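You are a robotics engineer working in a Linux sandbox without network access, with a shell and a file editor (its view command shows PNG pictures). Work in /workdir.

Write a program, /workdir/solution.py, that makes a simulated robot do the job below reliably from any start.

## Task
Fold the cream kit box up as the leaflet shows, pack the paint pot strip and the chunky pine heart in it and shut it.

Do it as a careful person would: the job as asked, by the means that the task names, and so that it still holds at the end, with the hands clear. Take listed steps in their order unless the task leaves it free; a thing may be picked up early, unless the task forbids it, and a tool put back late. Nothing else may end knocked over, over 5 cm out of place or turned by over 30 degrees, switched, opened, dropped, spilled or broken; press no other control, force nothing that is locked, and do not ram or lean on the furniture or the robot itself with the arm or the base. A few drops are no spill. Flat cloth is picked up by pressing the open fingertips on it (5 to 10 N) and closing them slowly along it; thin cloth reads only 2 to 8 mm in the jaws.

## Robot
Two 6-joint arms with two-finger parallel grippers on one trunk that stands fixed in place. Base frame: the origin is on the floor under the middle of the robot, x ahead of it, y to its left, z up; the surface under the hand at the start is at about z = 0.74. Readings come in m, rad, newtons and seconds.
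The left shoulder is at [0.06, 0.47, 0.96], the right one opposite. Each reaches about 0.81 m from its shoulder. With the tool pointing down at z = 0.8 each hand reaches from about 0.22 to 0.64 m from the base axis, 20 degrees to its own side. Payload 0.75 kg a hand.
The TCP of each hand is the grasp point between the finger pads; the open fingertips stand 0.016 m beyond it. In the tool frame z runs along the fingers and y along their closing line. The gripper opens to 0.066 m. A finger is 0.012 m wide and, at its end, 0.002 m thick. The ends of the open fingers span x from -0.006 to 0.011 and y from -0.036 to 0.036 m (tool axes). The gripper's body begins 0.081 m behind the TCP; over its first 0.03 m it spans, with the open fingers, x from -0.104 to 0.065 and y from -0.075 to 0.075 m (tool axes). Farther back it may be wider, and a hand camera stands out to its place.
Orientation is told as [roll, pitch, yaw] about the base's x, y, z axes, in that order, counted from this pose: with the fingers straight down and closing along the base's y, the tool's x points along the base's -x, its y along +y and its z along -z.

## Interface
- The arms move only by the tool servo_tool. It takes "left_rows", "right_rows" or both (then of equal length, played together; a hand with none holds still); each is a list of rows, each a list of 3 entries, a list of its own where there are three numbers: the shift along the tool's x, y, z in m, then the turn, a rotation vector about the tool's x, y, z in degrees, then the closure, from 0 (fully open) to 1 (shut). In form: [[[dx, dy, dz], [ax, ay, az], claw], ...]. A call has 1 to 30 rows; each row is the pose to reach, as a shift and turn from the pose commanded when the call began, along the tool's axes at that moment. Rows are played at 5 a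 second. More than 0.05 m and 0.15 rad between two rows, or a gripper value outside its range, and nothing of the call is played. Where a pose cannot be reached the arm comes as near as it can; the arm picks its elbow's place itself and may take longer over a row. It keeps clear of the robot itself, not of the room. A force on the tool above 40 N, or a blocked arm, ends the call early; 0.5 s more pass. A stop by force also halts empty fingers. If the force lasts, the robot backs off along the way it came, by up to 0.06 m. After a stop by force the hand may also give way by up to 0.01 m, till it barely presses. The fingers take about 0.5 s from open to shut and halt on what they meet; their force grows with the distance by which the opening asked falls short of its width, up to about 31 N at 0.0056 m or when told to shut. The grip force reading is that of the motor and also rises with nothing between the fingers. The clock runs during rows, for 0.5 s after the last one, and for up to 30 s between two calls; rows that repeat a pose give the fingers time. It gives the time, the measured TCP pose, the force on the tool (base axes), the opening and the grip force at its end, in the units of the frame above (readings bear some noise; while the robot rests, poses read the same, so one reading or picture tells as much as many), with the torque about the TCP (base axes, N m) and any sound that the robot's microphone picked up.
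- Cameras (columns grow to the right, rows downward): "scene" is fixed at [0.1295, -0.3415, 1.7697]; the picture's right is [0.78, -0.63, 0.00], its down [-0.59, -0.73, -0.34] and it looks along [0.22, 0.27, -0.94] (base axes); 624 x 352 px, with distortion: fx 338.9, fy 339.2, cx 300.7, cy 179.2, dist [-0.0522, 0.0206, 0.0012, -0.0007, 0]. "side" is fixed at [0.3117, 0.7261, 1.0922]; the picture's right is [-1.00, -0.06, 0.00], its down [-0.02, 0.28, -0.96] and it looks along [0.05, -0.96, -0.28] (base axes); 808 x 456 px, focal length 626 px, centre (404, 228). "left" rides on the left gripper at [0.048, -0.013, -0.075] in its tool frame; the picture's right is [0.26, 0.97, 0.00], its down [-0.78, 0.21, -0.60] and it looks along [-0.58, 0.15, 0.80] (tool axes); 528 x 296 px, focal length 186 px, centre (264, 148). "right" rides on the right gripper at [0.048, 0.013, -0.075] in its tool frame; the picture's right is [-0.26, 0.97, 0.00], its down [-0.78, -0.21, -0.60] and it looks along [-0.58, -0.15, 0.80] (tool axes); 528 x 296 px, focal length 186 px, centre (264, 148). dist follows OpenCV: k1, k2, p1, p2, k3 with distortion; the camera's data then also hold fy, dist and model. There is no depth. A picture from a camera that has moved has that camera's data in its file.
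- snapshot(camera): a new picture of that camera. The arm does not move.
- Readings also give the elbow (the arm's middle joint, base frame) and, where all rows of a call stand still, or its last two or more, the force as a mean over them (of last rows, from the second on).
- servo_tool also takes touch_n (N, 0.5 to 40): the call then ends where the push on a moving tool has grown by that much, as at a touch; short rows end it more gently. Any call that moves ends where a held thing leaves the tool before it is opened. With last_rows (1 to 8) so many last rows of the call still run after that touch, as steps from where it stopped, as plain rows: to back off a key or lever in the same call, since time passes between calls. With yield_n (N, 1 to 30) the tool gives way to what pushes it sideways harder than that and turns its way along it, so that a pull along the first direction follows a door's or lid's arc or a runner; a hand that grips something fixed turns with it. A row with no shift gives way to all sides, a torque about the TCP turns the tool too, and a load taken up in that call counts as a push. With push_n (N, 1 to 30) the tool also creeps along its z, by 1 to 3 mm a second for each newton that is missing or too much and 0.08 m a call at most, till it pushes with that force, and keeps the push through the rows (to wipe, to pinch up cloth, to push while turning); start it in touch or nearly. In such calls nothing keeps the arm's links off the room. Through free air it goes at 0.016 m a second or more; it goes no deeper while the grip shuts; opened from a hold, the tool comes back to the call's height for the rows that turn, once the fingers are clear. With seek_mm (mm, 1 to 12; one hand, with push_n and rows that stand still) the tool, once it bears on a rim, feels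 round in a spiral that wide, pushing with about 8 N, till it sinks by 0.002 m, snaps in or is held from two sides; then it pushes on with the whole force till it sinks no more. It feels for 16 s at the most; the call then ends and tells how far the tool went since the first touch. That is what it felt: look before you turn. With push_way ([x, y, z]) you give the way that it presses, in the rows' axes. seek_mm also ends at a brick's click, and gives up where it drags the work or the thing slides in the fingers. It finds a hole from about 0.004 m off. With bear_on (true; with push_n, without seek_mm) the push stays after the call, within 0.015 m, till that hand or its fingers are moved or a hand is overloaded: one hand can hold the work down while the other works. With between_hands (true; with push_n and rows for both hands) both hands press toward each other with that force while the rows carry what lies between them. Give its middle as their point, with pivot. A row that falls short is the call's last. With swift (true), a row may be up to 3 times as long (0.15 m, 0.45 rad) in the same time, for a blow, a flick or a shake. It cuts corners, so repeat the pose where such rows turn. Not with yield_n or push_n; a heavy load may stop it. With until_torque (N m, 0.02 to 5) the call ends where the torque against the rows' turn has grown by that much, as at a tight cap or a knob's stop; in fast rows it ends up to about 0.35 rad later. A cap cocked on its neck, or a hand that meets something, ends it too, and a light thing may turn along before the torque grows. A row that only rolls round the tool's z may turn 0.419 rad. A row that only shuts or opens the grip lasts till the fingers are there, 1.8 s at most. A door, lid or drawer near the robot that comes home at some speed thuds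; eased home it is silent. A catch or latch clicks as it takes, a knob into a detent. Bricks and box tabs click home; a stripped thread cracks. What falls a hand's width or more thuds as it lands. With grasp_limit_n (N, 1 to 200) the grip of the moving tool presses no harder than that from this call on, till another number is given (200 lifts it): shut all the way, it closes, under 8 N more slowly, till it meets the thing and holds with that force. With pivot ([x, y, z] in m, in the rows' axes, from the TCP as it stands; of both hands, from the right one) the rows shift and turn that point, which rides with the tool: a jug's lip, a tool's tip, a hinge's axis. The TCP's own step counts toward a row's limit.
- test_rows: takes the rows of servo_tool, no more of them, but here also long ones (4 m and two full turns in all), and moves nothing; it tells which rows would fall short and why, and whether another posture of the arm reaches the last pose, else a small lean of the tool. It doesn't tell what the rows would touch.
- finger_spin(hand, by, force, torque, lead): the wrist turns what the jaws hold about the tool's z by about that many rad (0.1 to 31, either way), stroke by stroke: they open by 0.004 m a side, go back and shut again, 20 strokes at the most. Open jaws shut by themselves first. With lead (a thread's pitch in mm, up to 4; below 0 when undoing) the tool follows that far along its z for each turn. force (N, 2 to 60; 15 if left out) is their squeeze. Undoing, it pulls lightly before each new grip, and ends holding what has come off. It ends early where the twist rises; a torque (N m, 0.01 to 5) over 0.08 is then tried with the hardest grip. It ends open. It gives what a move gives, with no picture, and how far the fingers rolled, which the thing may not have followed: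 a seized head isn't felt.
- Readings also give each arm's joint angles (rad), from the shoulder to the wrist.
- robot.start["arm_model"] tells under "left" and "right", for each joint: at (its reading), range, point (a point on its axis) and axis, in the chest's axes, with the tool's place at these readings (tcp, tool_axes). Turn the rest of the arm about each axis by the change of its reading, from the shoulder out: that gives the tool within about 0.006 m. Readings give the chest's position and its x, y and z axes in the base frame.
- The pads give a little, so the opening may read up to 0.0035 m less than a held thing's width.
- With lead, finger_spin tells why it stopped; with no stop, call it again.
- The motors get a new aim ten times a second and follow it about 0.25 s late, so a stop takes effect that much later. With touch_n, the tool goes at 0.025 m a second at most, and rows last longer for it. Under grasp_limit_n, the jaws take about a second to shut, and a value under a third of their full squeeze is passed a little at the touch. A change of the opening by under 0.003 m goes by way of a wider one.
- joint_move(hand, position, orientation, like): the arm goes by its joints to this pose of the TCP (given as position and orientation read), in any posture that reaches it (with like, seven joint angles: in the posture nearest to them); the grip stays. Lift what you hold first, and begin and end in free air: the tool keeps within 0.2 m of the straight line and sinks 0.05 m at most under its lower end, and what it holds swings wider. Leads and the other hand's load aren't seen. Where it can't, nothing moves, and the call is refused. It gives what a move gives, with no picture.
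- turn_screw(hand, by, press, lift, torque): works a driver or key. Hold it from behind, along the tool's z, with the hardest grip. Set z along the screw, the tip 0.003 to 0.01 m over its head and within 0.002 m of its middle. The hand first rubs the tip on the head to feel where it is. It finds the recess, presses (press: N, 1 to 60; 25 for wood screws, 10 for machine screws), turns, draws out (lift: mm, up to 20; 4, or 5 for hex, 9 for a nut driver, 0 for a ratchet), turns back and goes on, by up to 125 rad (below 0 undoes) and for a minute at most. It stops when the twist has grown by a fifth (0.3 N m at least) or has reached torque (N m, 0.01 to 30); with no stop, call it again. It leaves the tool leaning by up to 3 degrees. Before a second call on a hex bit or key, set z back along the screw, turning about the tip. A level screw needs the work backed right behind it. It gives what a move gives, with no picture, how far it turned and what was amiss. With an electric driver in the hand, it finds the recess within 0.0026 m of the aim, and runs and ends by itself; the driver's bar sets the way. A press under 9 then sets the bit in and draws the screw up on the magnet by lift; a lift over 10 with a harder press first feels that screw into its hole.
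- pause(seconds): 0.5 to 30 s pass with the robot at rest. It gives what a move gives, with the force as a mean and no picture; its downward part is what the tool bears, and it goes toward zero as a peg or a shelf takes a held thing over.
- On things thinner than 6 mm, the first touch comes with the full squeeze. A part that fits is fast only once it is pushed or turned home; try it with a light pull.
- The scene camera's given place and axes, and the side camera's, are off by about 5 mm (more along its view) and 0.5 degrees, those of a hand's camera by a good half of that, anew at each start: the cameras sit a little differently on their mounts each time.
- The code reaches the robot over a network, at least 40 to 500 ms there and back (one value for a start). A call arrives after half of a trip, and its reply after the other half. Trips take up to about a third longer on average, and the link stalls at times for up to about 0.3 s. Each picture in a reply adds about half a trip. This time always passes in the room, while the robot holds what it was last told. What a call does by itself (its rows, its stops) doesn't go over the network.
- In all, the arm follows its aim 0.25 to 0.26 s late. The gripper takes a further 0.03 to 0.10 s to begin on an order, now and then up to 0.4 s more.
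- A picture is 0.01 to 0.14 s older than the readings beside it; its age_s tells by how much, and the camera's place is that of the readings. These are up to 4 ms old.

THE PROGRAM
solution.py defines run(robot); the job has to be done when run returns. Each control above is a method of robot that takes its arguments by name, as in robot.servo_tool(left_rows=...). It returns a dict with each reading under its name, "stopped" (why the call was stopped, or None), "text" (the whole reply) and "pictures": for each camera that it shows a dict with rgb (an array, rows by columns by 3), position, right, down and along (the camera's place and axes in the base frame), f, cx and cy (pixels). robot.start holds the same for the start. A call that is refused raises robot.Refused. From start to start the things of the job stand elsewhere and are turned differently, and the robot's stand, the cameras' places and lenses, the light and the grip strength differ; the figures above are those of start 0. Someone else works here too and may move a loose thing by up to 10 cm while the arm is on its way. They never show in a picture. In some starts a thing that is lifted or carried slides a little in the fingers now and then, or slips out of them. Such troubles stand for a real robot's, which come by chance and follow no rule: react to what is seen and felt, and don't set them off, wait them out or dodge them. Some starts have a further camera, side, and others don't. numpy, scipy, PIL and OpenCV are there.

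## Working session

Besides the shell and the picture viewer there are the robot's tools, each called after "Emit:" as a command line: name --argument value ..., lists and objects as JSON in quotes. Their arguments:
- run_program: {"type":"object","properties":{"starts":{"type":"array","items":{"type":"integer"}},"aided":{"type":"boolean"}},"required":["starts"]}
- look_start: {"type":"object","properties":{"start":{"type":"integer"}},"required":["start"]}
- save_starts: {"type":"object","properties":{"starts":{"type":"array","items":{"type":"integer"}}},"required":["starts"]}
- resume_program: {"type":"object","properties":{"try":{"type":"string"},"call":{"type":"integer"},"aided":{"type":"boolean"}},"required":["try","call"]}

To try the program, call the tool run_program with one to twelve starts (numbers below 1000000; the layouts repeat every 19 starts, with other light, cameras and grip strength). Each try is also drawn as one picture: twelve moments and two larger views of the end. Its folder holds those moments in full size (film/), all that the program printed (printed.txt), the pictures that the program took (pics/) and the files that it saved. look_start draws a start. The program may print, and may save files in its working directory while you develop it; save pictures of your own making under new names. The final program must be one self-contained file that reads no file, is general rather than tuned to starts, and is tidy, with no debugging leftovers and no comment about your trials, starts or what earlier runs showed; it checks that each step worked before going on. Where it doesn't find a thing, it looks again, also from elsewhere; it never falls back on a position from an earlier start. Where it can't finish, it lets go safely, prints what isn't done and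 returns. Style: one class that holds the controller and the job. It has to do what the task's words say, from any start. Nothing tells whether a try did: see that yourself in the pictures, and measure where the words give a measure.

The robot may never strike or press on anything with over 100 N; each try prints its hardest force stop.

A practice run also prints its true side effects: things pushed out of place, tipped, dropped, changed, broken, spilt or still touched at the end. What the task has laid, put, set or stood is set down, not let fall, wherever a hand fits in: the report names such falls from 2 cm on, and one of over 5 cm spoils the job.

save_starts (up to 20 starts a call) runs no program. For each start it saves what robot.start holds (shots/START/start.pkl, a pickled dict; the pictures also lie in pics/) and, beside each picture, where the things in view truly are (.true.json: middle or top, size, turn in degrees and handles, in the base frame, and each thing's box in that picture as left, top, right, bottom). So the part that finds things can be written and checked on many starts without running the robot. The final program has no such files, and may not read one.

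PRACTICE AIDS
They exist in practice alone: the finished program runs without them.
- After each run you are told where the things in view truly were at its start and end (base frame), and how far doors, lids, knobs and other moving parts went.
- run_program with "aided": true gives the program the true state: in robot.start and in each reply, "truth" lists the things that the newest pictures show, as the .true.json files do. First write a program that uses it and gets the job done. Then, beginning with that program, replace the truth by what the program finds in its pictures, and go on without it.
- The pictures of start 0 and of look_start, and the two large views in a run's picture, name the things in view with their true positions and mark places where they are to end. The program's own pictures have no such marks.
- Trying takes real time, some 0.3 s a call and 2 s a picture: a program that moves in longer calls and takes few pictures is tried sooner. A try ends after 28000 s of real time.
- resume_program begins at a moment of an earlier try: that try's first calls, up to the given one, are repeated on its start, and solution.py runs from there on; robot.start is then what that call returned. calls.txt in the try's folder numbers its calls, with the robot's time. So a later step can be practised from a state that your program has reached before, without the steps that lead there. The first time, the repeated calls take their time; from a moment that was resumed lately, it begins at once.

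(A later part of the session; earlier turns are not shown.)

```bash
cd /workdir && cat src/e_fold.py
```

```text
    # ---- Laying the box out ----

    def find_blank(self):
        """Finds the flat blank from above, or else through the right hand's camera."""
        self.aside(*HANDS)
        self.scene = self.snapshot("scene")
        self.box = self.match_blank(self.scene)
        for y in (-0.2, -0.05, -0.35):
            if not self.box:
                self.go("right", self.vantage("right", np.array([0.4, y, TABLE]), facing("right"), 0.36))
                self.box = self.match_blank(self.look("right"))
        if not self.box:
            raise RuntimeError("the box is nowhere to be seen")

    def learn_arms(self):
        self.find_blank()
        self.study(0.04, left=SIGHTS_ACROSS, right=SIGHTS[:5])

    def drag(self, hands, x, y, yaw):
        """Slides the box, which these hands press down, to a place; it takes both hands to turn it."""
        was, goal = np.array([self.box["x"], self.box["y"], self.box["yaw"]]), np.array([x, y, yaw])
        held = {hand: self.tip(hand)[0][:2] - was[:2] for hand in hands}

        def ways(hand, path):
            force, last = -self.arm[hand].load[2], self.tip(hand)[0][:2]
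            for at in path:
                pull = TABLE_FRICTION * force * (at - last) / max(np.linalg.norm(at - last), 0.002)
                yield np.r_[at, self.aimed(hand)[0][2]], None, None, np.r_[pull, -force, 0, 0, 0]
                last = at

        def slide(paths):
            self.play({hand: self.route(hand, list(ways(hand, paths[hand]))) for hand in hands})

        places = np.linspace(was, goal, int(self.off(*goal) / 0.01) + 2)[1:]
        paths = {hand: [place[:2] + about(Z, place[2] - was[2])[:2, :2] @ held[hand] for place in places] for hand in hands}
        slide(paths)
        miss = {hand: paths[hand][-1] - self.tip(hand)[0][:2] for hand in hands}
        if max(map(np.linalg.norm, miss.values())) > 0.003:
            slide({hand: [paths[hand][-1] + np.clip(miss[hand], -0.008, 0.008)] for hand in hands})
        slide({hand: [self.tip(hand)[0][:2]] for hand in hands})
        self.box.update(x=x, y=y, yaw=yaw)

    def off(self, x, y, yaw):
        """How far the box's middle, or its end by being turned, is from a place."""
        return max(abs(x - self.box["x"]), abs(y - self.box["y"]), 0.003 * abs(yaw - self.box["yaw"]))

    def shift(self, place, within=0.01):
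        """Brings the box, its lid still flat, to a place with fingertips pressed on it."""
        for _ in range(4):
            if self.off(*place) < within:
                return
            if self.off(self.box["x"], self.box["y"], place[2]) >= within and self.box["y"] > -0.1:
                self.hold_down("right", self.spot(0, 110), facing("right", 0, 20), 1, 7)
                self.hold_down("left", self.spot(0, -110 if self.box["inner"] < 10 else -20), facing("left", 60, 20), 1, 8)
                self.drag(HANDS, *place)
                self.let_up("left")
                self.aside("left")
            else:
                self.hold_down("right", self.spot(0, 35), facing("right"), 0.5, 6)
                if abs(place[1] - self.box["y"]) > 0.05:
                    self.drag(["right"], place[0], self.box["y"], self.box["yaw"])
                self.drag(["right"], *place[:2], self.box["yaw"])
            self.let_up("right")
            self.relocate(0.012)
        if self.off(*place) > within + 0.008:
            raise RuntimeError("the box doesn't slide into place")

    def relocate(self, moved):
        self.go("right", self.overlook("right"))
        view = self.look("right")
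        if self.box["left side"] < 2:
            self.box = self.match_blank(view) or self.box
        self.track([view], {"x": moved, "y": moved, "yaw": 200 * moved})

    def lay_out(self):
        """Slides the blank toward the left hand and off the back of the table, and then square to its place."""
        self.find_blank()
        self.relocate(0.008)
        R, t = frames(self.box)["floor"]
        if self.box["y"] < -0.09 or self.box["x"] > 0.43:
            self.shift((t[0] + min(0.17 - (RIM @ R.T + t)[:, 0].min(), 0.02), -0.06, self.box["yaw"]), 0.025)
        self.shift(FAR_SIDE_PLACE)
        self.study(0, left=SIGHTS, right=SIGHTS)

    # ---- Bending a panel up off the table ----

    def crease(self, name, along, R):
        """Gives the ways of a hand that closes across a crease of the flat drawing, so many mm along it.

        A way is told by one fingertip (-1 the inner, 1 the outer, 0 their middle): how far out from the crease and above
        the card it is, the gap, the tilt toward the box, and how hard that fingertip presses down and pulls inward."""
        panel, (B, t) = PANELS[name], frames(self.box)["floor"]
        out = B @ panel.way
        origin = t + B @ (panel.at + along / 1000 * abs(panel.axis)) + Z * (CARD / 2 + 0.005 * abs(R[2, 0]))

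        def way(finger, u, z, gap=66, tilt=0, force=0, pull=0):
            lever, push = (cosd(tilt) * out + sind(tilt) * Z) * finger * gap / 2000, -force * Z - pull * out
            return origin + (u * out + z * Z) / 1000 - lever, about(np.cross(out, Z), tilt) @ R, 1 - gap / 66, np.r_[push, np.cross(lever, push)]
        return way

    def felt(self, hand, name):
        """Where the inner fingertip is, in mm out from a panel's crease and above the card, and the gap."""
        panel, (B, t), (p, R) = PANELS[name], frames(self.box)["floor"], self.tip(hand)
        out = B @ panel.way
        at = 1000 * (p - t - B @ panel.at) - R[:, 1] * np.sign(R[:, 1] @ out) * self.opening(hand) / 2
        return at @ out, at[2] - 1, self.opening(hand)

    def straddle(self, hand, name, along, inside, gap, tilt, top, force):
        """Sets one fingertip on the card, so many mm inside a crease, with the other one beyond the panel's edge."""
        def course(spin):
            way = self.crease(name, along, self.upright(hand, spin))
            return [way(-1, 3 - inside, 70, gap, tilt)] + [way(-1, -inside, 0, 60, t) for t in np.linspace(tilt, top, 4)]

        spin = min((90, -90) if PANELS[name].way[0] else (0, 180), key=lambda spin: self.posture(hand, course(spin))[1])
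        self.go(hand, *course(spin))
        self.check(hand, moved=0.002, **{name: 1.5})
        way = self.crease(name, along, self.upright(hand, spin))
        rows = self.route(hand, [way(-1, 3 - inside, z, gap, tilt) for z in (25, 10)], 0.02)
        rows += [self.route(hand, [way(-1, -inside, z, gap, tilt, f)])[-1] for z, f in ((5, 0), (1, 0), (0, force / 3), (0, force / 1.5))]
        self.play({hand: rows})
        return way

    def let_go(self, hand, name, way, tilt, expected):
        """Lifts the hand off a bent panel and looks how that has come to rest."""
        u, z, gap = self.felt(hand, name)
        self.arm[hand].claw = 1 - gap / 66
        self.move(hand, way(-1, u, z + 3, gap, tilt), way(-1, u, z + 12, min(gap + 10, 66), tilt - 5), pace=0.2)
        self.move(hand, way(-1, u + 6, 70, 66, 0), way(0, 40, 100), grasp_limit_n=200)
        views = [self.look(hand)]
        self.move(hand, way(0, -60, 130))
        self.box[name] = expected
        ears = {ear: 10 for ear in PANELS if PANELS[ear].parent == name and "side" in name and expected > 60}
        self.track(views + [self.look(hand)], {"x": 0.008, "y": 0.004, "yaw": 1.5, name: 12, **ears})

    def pinch(self, hand, name, along, flat):
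        """Pinches a low panel between a fingertip pressed on the card and one at its edge, and tilts it up about the first."""
        length, angle, top, force = LENGTH[name], 0 if flat else max(self.box[name], 3), 38, 17
        inside = 5 if flat else 61 - length * cosd(angle)
        tilt = -2 if flat else -1 if angle < 8 else 0
        way = self.straddle(hand, name, along, inside, min(66, length + inside + 6), tilt, top, force)
        u, z, _ = self.felt(hand, name)
        p, R, _, load = way(-1, u, z, length * cosd(angle) - u, tilt, force, 3)
        if flat:
            for tight in (2.5, 5.7):
                self.move(hand, (p, R, 1 - (length - u - tight) / 66, load), pace=0.07)
                if self.now[hand + "_grip_force"] > 4:
                    break
        else:
            self.play({hand: [(self.solve(hand, p, R, self.arm[hand].aim)[0], 1, load)] * 4}, grasp_limit_n=5)
        u, z, gap = self.felt(hand, name)
        ways = []
        for t in np.arange(tilt + 1, top, 1.5 if flat else 2.5):
            wider = np.sqrt(length ** 2 - (length * sind(angle) - u * sind(t)) ** 2) - u * cosd(t) - length * cosd(angle) + u
            p, R, _, load = way(-1, u, z + 2 * sind(t), gap + (0 if flat else wider), t, force, 3)
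            ways.append((p, R, None, load))
        self.move(hand, *ways, (p, R, None, load / 2))
        self.let_go(hand, name, way, top, 10 if flat else 20 + 0.7 * angle)

    def sweep(self, hand, name, along, angle, force):
        """Holds the card with one fingertip and closes the other one, tilted, over a raised panel till its crease has set."""
        length, top = LENGTH[name], 24
        way = self.straddle(hand, name, along, min(62 - length * cosd(self.box[name]), 0.95 * length), 66, 2, top, force)
        u, z, _ = self.felt(hand, name)
        z += 2 * sind(top)
        angle = min(angle, 87 + top + np.degrees(np.arcsin(min(-u * cosd(top) / length, 1))))
        gap = (z * cosd(angle) - u * sind(angle)) / sind(angle - top) - 1
        self.move(hand, *[way(-1, u, z, min(0.65 * length - u * cosd(t), 62), t, force, 3) for t in np.linspace(2, top, 3)],
                  way(-1, u, z, gap, top, force, 3), pace=0.08)
        self.wait(1 if name == "inner" else 5)
        self.move(hand, way(-1, u, z - 0.4, min(12 - u, 62), top / 2, force / 2), pace=0.12)
        self.let_go(hand, name, way, top / 2, 0.6 * (angle - 24))

    def lift(self, hand, name, along, least, place=None):
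        """Pinches a panel up, again and again, till it stands at this angle by itself."""
        flat = False
        for _ in range(10):
            if self.box[name] >= least:
                return
            if place:
                self.shift(place, 0.02)
            flat = self.box[name] < 8 and not flat
            self.pinch(hand, name, along, flat)
        raise RuntimeError(f"the {name} doesn't come up")

    def bend(self, hand, name, along, rest, angle, force, place=None):
        """Bends a panel up off the table, and over to this angle till it comes to rest as steep as asked."""
        for sweeps in range(6):
            self.lift(hand, name, along, 40, place)
            if self.box[name] > rest + 2 - 2 * sweeps:
                return
            if place:
                self.shift(place, 0.02)
            self.sweep(hand, name, along, angle, force)
        raise RuntimeError(f"the {name} doesn't stay up")

    # ---- The tray ----

    def fold_sides(self):
        x, y, yaw = NEAR_SIDE_PLACE
        room = min(self.stand_room("right", self.posture("right", [(np.array([x - 0.108, y - 0.05, TABLE]), R)])[0])
                   for R in (about(Z, yaw - 180) @ facing("right", spin) for spin in (90, -90)))
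        self.aside("left")
        near = x + np.clip(0.01 - room, -0.012, 0.02), y, yaw
        for name, place, force in (("left side", FAR_SIDE_PLACE, 19), ("right side", near, 13)):
            if self.box[name] < 79:
                self.shift(place)
                self.bend("right", name, 55, 86, 159, force, place)

    def hold_flat(self, hand):
        """Holds the box by the wall that still lies flat on the hand's own side."""
        self.hold_down(hand, self.spot(0, -118 * SIDE[hand]), self.upright(hand, 90, 15), 0.6, 14)

    def fold_ear(self, hand, name, rest):
        """Takes an ear by its top edge and turns it about its crease."""
        panel, side = PANELS[name], PANELS[PANELS[name].parent]

        def way(angle, flip, up=0, gap=0):
            B, t = frames({**self.box, panel.parent: 90, name: angle})[name]
            top, across = B @ side.way, flip * B[:, 2]
            R = np.array([np.cross(top, across), across, -top]).T
            return t + B @ (side.at + side.way * (41 + up) / 1000 + panel.way * 0.113) + 0.003 * R[:, 0], R, 1 - gap / 66

        def course(flip):
            first = max(self.box[name], -8)
            return [way(first, flip, 45, 50)] + [way(angle, flip) for angle in np.linspace(first, overbend(rest), 12)]

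        flip = min((1, -1), key=lambda flip: self.posture(hand, course(flip))[1] + max(-R[0, 0] for _, R, _ in course(flip)))
        self.go(hand, *course(flip))
        self.check(hand, **{name: 8, panel.parent: 3})
        self.move(hand, (*course(flip)[1][:2], None), step=0.02)
        self.move(hand, course(flip)[1], pace=0.15)
        if self.opening(hand) > 0.5:
            self.move(hand, *course(flip)[2:], swing=0.13)
            self.wait(2)
            self.move(hand, *[way(angle, flip) for angle in np.linspace(overbend(rest), rest, 6)[1:]], swing=0.13)
            self.box[name] = rest - 4
        self.move(hand, way(self.box[name], flip, 0, 30), way(self.box[name], flip, 60, 66), pace=0.15)
        self.check(hand, **{name: 15, panel.parent: 3})

    def fold_ears(self):
        self.shift(WORK_PLACE, 0.009)
        for hand, end, rest in (("right", "back", 92), ("left", "front", 89)):
            ears = [name for name in (f"left {end} ear", f"right {end} ear") if self.box[name] < 78]
            if ears:
                self.hold_flat(OTHER[hand])
                for name in ears:
                    for _ in range(3):
                        self.fold_ear(hand, name, rest)
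                        if self.box[name] > 78:
                            break
                    else:
                        raise RuntimeError(f"the {name} doesn't stay in")
                self.let_up(OTHER[hand])

    def raise_front(self):
        """Lifts the front wall by the inner wall, which stands up from its end."""
        way = self.crease("front", 0, self.upright("left"))
        self.go("left", way(0, 60, 35, 40))
        self.move("left", way(0, 58.3, 35, 0), pace=0.15)
        if self.opening("left") < 0.5:
            raise RuntimeError("the fingers missed the inner wall")
        self.move("left", *[way(0, 58.3 * cosd(a) - 36 * sind(a / 4), 58.3 * sind(a) + 36 * cosd(a / 4) - 1, 0, a / 4)
                            for a in np.linspace(0, 66, 9)[1:]])
        self.move("left", way(0, 30, 88, 50, 10), way(0, 35, 110, 66), pace=0.15)
        self.box.update(front=27, inner=65)
        self.check("left", moved=0.002, front=10, inner=10)

    def roll_front(self):
        """One pad scoops the front wall upright; then the other finger rolls the inner wall over the ears and down against it."""
        way = self.crease("front", -40, self.upright("left", 0, 0, -15))
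        first = max(self.box["front"] - 15, 12)
        u, z = 47 * cosd(first), 47 * sind(first)
        self.move("left", way(-1, 50, 110, 66, -45), way(1, u + 45, z + 45, 66, -45), way(1, u, z, 66, -45), step=0.02)
        self.move("left", *[way(1, 48 * cosd(a), 48 * sind(a), 66, -45) for a in np.linspace(first + 8, 94, 8)])
< truncated lines 275-277 >
...:
                if self.lag("left")[2] > 0.013:
                    self.wait(1.5)
            if self.lag("left")[2] > 0.018:
                raise RuntimeError("the inner wall rests on the ears")
        self.move("left", way(1, 1, 18, 0, 0, 4), pace=0.1, step=0.008)
        if self.opening("left") > 11:
            raise RuntimeError("the double wall doesn't close")
        self.move("left", (*self.tip("left"), 0.8, SLACK))
        self.move("left", (None, None, 1), grasp_limit_n=8)
        self.box.update(front=90, ridge=55, inner=123)

    def lock_front(self):
        """The left fingers keep the double wall together while the right ones press its top, till the tabs click home."""
        R = self.upright("right", 55, 20, 15)
        self.let_up("right", 0.07)
        self.settle("right")
        self.move("right", (self.spot(62, -35, 95), R, 0.3))
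        self.check("right", moved=0.004, ridge=10, inner=10)
        for y in (-78.5, -76, -81):
            self.move("right", (self.spot(62, y, 72), R, 1))
            self.move("right", (self.spot(62, y, 60),), step=0.005)
            for force in (10, 22):
                self.move("right", (self.spot(62, y, 53), R, 1, np.r_[-force * Z, 0, 0, 0]))
            for _ in range(2):
                if not self.clicked:
                    self.wait(1.5)
                if not self.clicked:
                    self.release("left", 4)
                    self.move("left", (None, None, 1), grasp_limit_n=6)
            if self.clicked:
                self.release("left", 6)
                self.wait(3)
            self.move("right", (self.spot(62, y, 62), R, 1, SLACK))
            if self.clicked:
                break
        self.move("right", (self.spot(62, -30, 95),))
        self.release("left", 24)
        self.move("left", (self.aimed("left")[0] + 0.07 * Z,), grasp_limit_n=200)

    def fold_front(self):
        if self.clicked:
            self.hold_down("left", self.spot(0, -78, 54), self.upright("left", 90), 0.2, 18)
            self.wait(3)
            self.let_up("left")
        else:
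            self.shift(WORK_PLACE, 0.025)
            if self.box["front"] < 15:
                self.box.update(front=0, ridge=0, inner=self.box["front"] + self.box["ridge"] + self.box["inner"])
                self.hold_flat("right")
                self.bend("left", "inner", 0, 74, 145, 13)
                self.let_up("right")
            self.hold_down("right", self.spot(0, 50), self.upright("right", 0, 15), 0.6, 15)
            self.go("left", self.crease("front", 0, self.upright("left"))(0, 50, 110, 66))
            self.check("left", inner=4, front=3)
            if self.box["front"] < 15:
                self.raise_front()
            self.roll_front()
            self.lock_front()
        if not self.clicked:
            self.box.update(front=52, ridge=35, inner=75)
            raise RuntimeError("the inner wall's tabs didn't click")
        self.box.update({name: 89 for name in PANELS if "side" in name or "front" in name}, ridge=90, inner=90)
        self.survey()

    # ---- The lid ----

    def hold_tray(self):
        """Holds the tray down by its floor, at the work place."""
        if self.box["back"] + self.box["lid"] < 12:
            self.shift(WORK_PLACE, 0.015)
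        self.hold_down("left", self.spot(0, -8), self.upright("left", 90, 30), 0.1, 7)
        if self.off(*WORK_PLACE[:2], self.box["yaw"]) > 0.008:
            self.drag(["left"], *WORK_PLACE[:2], self.box["yaw"])
        self.press("left", 17)
        self.relocate(0.008)

    def by_edge(self, name, x, y, angles, gap=0, up=0, flip=1, slant=0):
        """The way in which the fingers come along the lid from its far end and take a panel at a point of the drawing."""
        B, t = frames({**self.box, **angles})[name]
        R = about(B[:, 2], -slant) @ np.array([flip * B[:, 0], flip * B[:, 2], -B[:, 1]]).T
        return t + B @ np.array([x, y, 0]) / 1000 - R[:, 2] * up / 1000, R, 1 - gap / 66

    def by_flap(self, angles, gap=0, up=0):
        return self.by_edge("flap", 0, 316, dict(zip(("back", "lid", "flap"), angles)), gap, up)

    def lid_angles(self):
        return self.box["back"], self.box["lid"], self.box["flap"]

    def take_flap(self):
        """Takes the flap by its end: from the table by getting a finger under it, or else along it."""
        if self.box["back"] + self.box["lid"] < 12:
            self.box.update(back=0, lid=0)
            self.lift("right", "flap", 0, 13)
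            self.box.update(lid=3, flap=32)
            (p, R, claw), out = self.by_flap(self.lid_angles(), 52), 0.018 * frames(self.box)["floor"][0][:, 1]
            self.go("right", (p + out + 0.02 * Z, R, claw))
            self.move("right", (p + out,), (p,), step=0.008)
        else:
            self.go("right", self.by_flap(self.lid_angles(), 50, 40))
            self.check("right", moved=0.001, back=3, lid=4, flap=5)
            self.move("right", self.by_flap(self.lid_angles(), 50), step=0.02)
        self.move("right", self.by_flap(self.lid_angles()), pace=0.15)
        if self.opening("right") < 0.5:
            raise RuntimeError("the fingers missed the flap")

    def lead_lid(self, *stops):
        """Leads the back wall, the lid and the flap by the flap through these sets of their angles, and lets go at the last."""
        for stop in stops:
            first = np.array(self.lid_angles())
            self.move("right", *map(self.by_flap, np.linspace(first, stop, int(abs(stop - first).max() / 10) + 2)[1:]))
            if self.opening("right") < 0.5:
                raise RuntimeError("the flap slipped out of the fingers")
            self.box.update(zip(("back", "lid", "flap"), stop))
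            if stop[2] > 90:
                self.wait(2)
        self.move("right", self.by_flap(stops[-1], 50), self.by_flap(stops[-1], 66, 50), pace=0.15)

    def raise_lid(self):
        self.take_flap()
        self.lead_lid((0, 60, 10), (0, 105, -15), (45, 60, -15), (85, 36, -26), (35, 45, 0))
        self.box.update(back=30, lid=45)
        self.check("right", moved=0.001, back=3, lid=4, flap=8)

    def fold_wing(self, name, rest):
        """Takes a wing of the standing lid by its end and turns it about its crease."""
        sign = PANELS[name].way[0]

        def way(angle, flip, up=0, gap=0):
            was = np.array(self.lid_angles()[:2])
            back, lid = was + ([34, 42] - was) * min((angle - self.box[name]) / 75, 1)
            return self.by_edge(name, 107 * sign, 254, {name: angle, "back": back, "lid": lid}, gap, up, flip, 20 * sign)

        def course(flip):
            return [way(self.box[name], flip, 45, 50)] + [way(angle, flip) for angle in np.linspace(self.box[name], overbend(rest), 12)]

        flip = min((1, -1), key=lambda flip: self.posture("right", course(flip))[1])
        self.go("right", *course(flip))
        self.check("right", moved=0.001, back=2, lid=3, **{name: 4})
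        self.move("right", way(self.box[name], flip, 0, 50), step=0.02)
        self.move("right", way(self.box[name], flip), pace=0.15)
        if self.opening("right") > 0.5:
            self.move("right", *course(flip)[2:], swing=0.13)
            self.box.update(back=34, lid=42)
            self.wait(4)
            self.move("right", *[way(angle, flip) for angle in np.linspace(overbend(rest), rest + 3, 6)[1:]], swing=0.13)
            self.box[name] = rest
        self.move("right", way(self.box[name], flip, 0, 30), way(self.box[name], flip, 60, 40), pace=0.15)
        self.box.update(back=29, lid=42)
        self.check("right", moved=0.001, back=2, lid=3, **{name: 10})

    def fold_flap(self):
        self.take_flap()
        self.lead_lid((10, 25, 50), (0, 15, 126), (18, 45, 48))
        self.box.update(back=12, lid=37, flap=58)
        self.check("right", moved=0.001, back=3, lid=4, flap=8)

    def fold_lid(self):
        self.hold_tray()
        for name in ("left wing", "right wing"):
            for _ in range(3):
                if self.box[name] > 85:
                    break
                if self.box["back"] < 15 or self.box["lid"] < 25:
                    self.raise_lid()
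                self.fold_wing(name, 90.5)
            if self.box[name] <= 82:
                raise RuntimeError(f"the {name} doesn't stay in")
        self.fold_flap()
        if self.box["flap"] < 42:
            raise RuntimeError("the flap doesn't stay in")
        self.let_up("left", 0.09)

    def astride(self, y, z, gap=0, lean=50):
        """The right hand's way behind the lid, told by where its upper fingertip is over the floor."""
        return self.spot(0, y + gap / 2 * cosd(lean), z - gap / 2 * sind(lean)), self.upright("right", 0, lean), 1 - gap / 66

    def poke(self, y, z, lean=35):
        return self.spot(0, y, z), self.upright("left", 0, lean), 1

    def nudge(self, hand, *ways, within=0.012):
        self.move(hand, *ways, step=0.012, pace=0.12)
        if np.linalg.norm(self.tip(hand)[0] - ways[-1][0]) > within:
            raise RuntimeError("the lid jams")

    def flap_edge(self, **angles):
        """Where the flap's free edge is, in mm along the box's floor and above it."""
        placed = frames({**self.box, **angles})
        (R, t), (B, floor) = placed["flap"], placed["floor"]
        return 1000 * (B.T @ (t + R @ [0, 0.33, 0] - floor))[1:]

    def lower_lid(self):
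        """The right hand brings the back wall up and the lid down till the wings are in, while the left one backs the tray."""
        begun = self.box["back"] > 70 and self.box["lid"] > 55
        over = self.astride(50, 110, 66, 41) if begun else self.astride(300, 70)
        self.play({"left": self.travel("left", [self.poke(-125 if begun else -100, 35, 45)]), "right": self.travel("right", [over])})
        if not begun:
            backward = np.r_[frames(self.box)["floor"][0][:, 1], 0, 0, 0]
            self.move("left", self.poke(-82, 35, 45))
            self.nudge("right", *[self.astride(*stop) for stop in ((230, 85), (180, 105), (135, 95), (135, 70), (140, 52), (125, 52))])
            self.box.update(back=40, lid=45)
            self.move("left", (None, None, None, 2 * backward))
            for *stop, force in ((110, 65, 10, 1), (95, 73, 30, 2), (76, 77, 50, 5), (60, 78, 58, 4), (48, 76, 66, 1)):
                self.nudge("right", (*self.astride(*stop), -force * backward), within=0.025)
            self.box.update(back=86, lid=69)
        self.nudge("right", (*self.astride(36, 74, 66, 41), SLACK))
        self.nudge("left", (*self.poke(-125, 35, 45), SLACK), (*self.poke(-150, 75)[:2], 0))

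    def tuck_flap(self):
        """The left fingers carry the flap's edge over the front wall, and the right hand presses the lid down on it."""
        self.check("left", moved=0.003, lid=4, flap=5)
        y, z = self.flap_edge()
        lid = min(self.box["lid"], 157 - self.box["back"])
        arc = [self.flap_edge(lid=lid, flap=flap) for flap in np.linspace(self.box["flap"] + 12, 100, 4)]
        self.nudge("left", self.poke(y - 20, z - 3), self.poke(y + 6, z - 9), *[self.poke(y + 2, z - 7) for y, z in arc])
        self.nudge("left", self.poke(-54, 54))
        self.nudge("right", self.astride(34, 68, 64, 36))
        self.nudge("right", self.astride(32.4, 62.4, 62.1, 30.7))
        self.nudge("left", self.poke(-62, 56))
        self.nudge("left", self.poke(-100, 72))
        self.nudge("right", self.astride(31.5, 54, 59, 23))

    def shut(self):
        self.survey(0.004, back=4, lid=4, flap=4)
        self.lower_lid()
        self.tuck_flap()
        self.nudge("left", self.poke(-90, 90), self.poke(-58, 75, 30), self.poke(-58, 56, 30))
        self.wait(5)
        self.nudge("right", self.astride(34, 65, 66, 20), self.astride(60, 140, 66, 20))
        self.nudge("left", self.poke(-58, 70, 30), self.poke(-80, 140, 30))
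        self.box.update(back=89, lid=92, flap=86)
        self.survey(back=4, lid=8)
        self.go("left", self.vantage("left", self.spot(0, -80, 50), self.upright("left"), 0.18))
        view, before = self.look("left"), np.array([[self.spot(x, -94, 35) for x in range(-40, 41, 10)]])
        if sample(wood_in(view), project(view, before), 0).mean() < 0.4:
            self.box.update(lid=85, flap=45)
            raise RuntimeError("the flap is outside the front wall")
        if self.box["back"] + self.box["lid"] < 177:
            raise RuntimeError("the lid doesn't stay shut")

    # ---- The job ----

    def withdraw(self):
        """Lets go of the card and draws both hands back the way they point."""
        for hand in HANDS:
            try:
                if self.opening(hand) < 50:
                    self.release(hand, 14)
                p, R = self.aimed(hand)
                if p[2] < self.headroom(hand):
                    self.move(hand, (p - 0.01 * R[:, 2], R, None, SLACK), (p - 0.04 * R[:, 2] + 0.04 * Z,), step=0.015)
                self.move(hand, (None, None, 0), grasp_limit_n=200)
            except RuntimeError:
                continue

    def run(self):
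        ears = [name for name in PANELS if "ear" in name]
        steps = [("finding the box", self.learn_arms, []),
                 ("clearing the work place", self.park, []),
                 ("laying the box out", self.lay_out, []),
                 ("folding the sides up", self.fold_sides, ["left side", "right side"]),
                 ("folding the ears in", self.fold_ears, ears),
                 ("rolling the front wall over", self.fold_front, ["front", "ridge", "inner"]),
                 ("folding the lid, its wings and its flap", self.fold_lid, ["back", "lid", "left wing", "right wing", "flap"]),
                 ("packing the strip and the heart", self.pack, ["back", "lid"]),
                 ("shutting the lid", self.shut, ["back", "lid", "flap"])]
        for hand in HANDS:
            self.find_fingers(hand)
        for done, (what, step, panels) in enumerate(steps):
            trouble = self.attempt(step, panels)
            if trouble:
                print(f"Not done, because {trouble}:", "; ".join(what for what, _, _ in steps[done:]))
                break
        self.attempt(lambda: self.aside(*HANDS), [])

    def attempt(self, step, panels):
        """Does a step; after trouble, draws back, looks at these panels anew and tries again. Gives the lasting trouble."""
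        trouble = None
        for _ in range(6):
            try:
                for hand in HANDS:
                    self.settle(hand)
                if trouble and panels:
                    self.survey(0.02, **{name: 20 for name in panels})
                    self.survey(0.005, **{name: 6 for name in panels})
                step()
                return None
            except RuntimeError as error:
                trouble = str(error)
                self.withdraw()
        return trouble


def run(robot):
    BoxPacker(robot).run()
```

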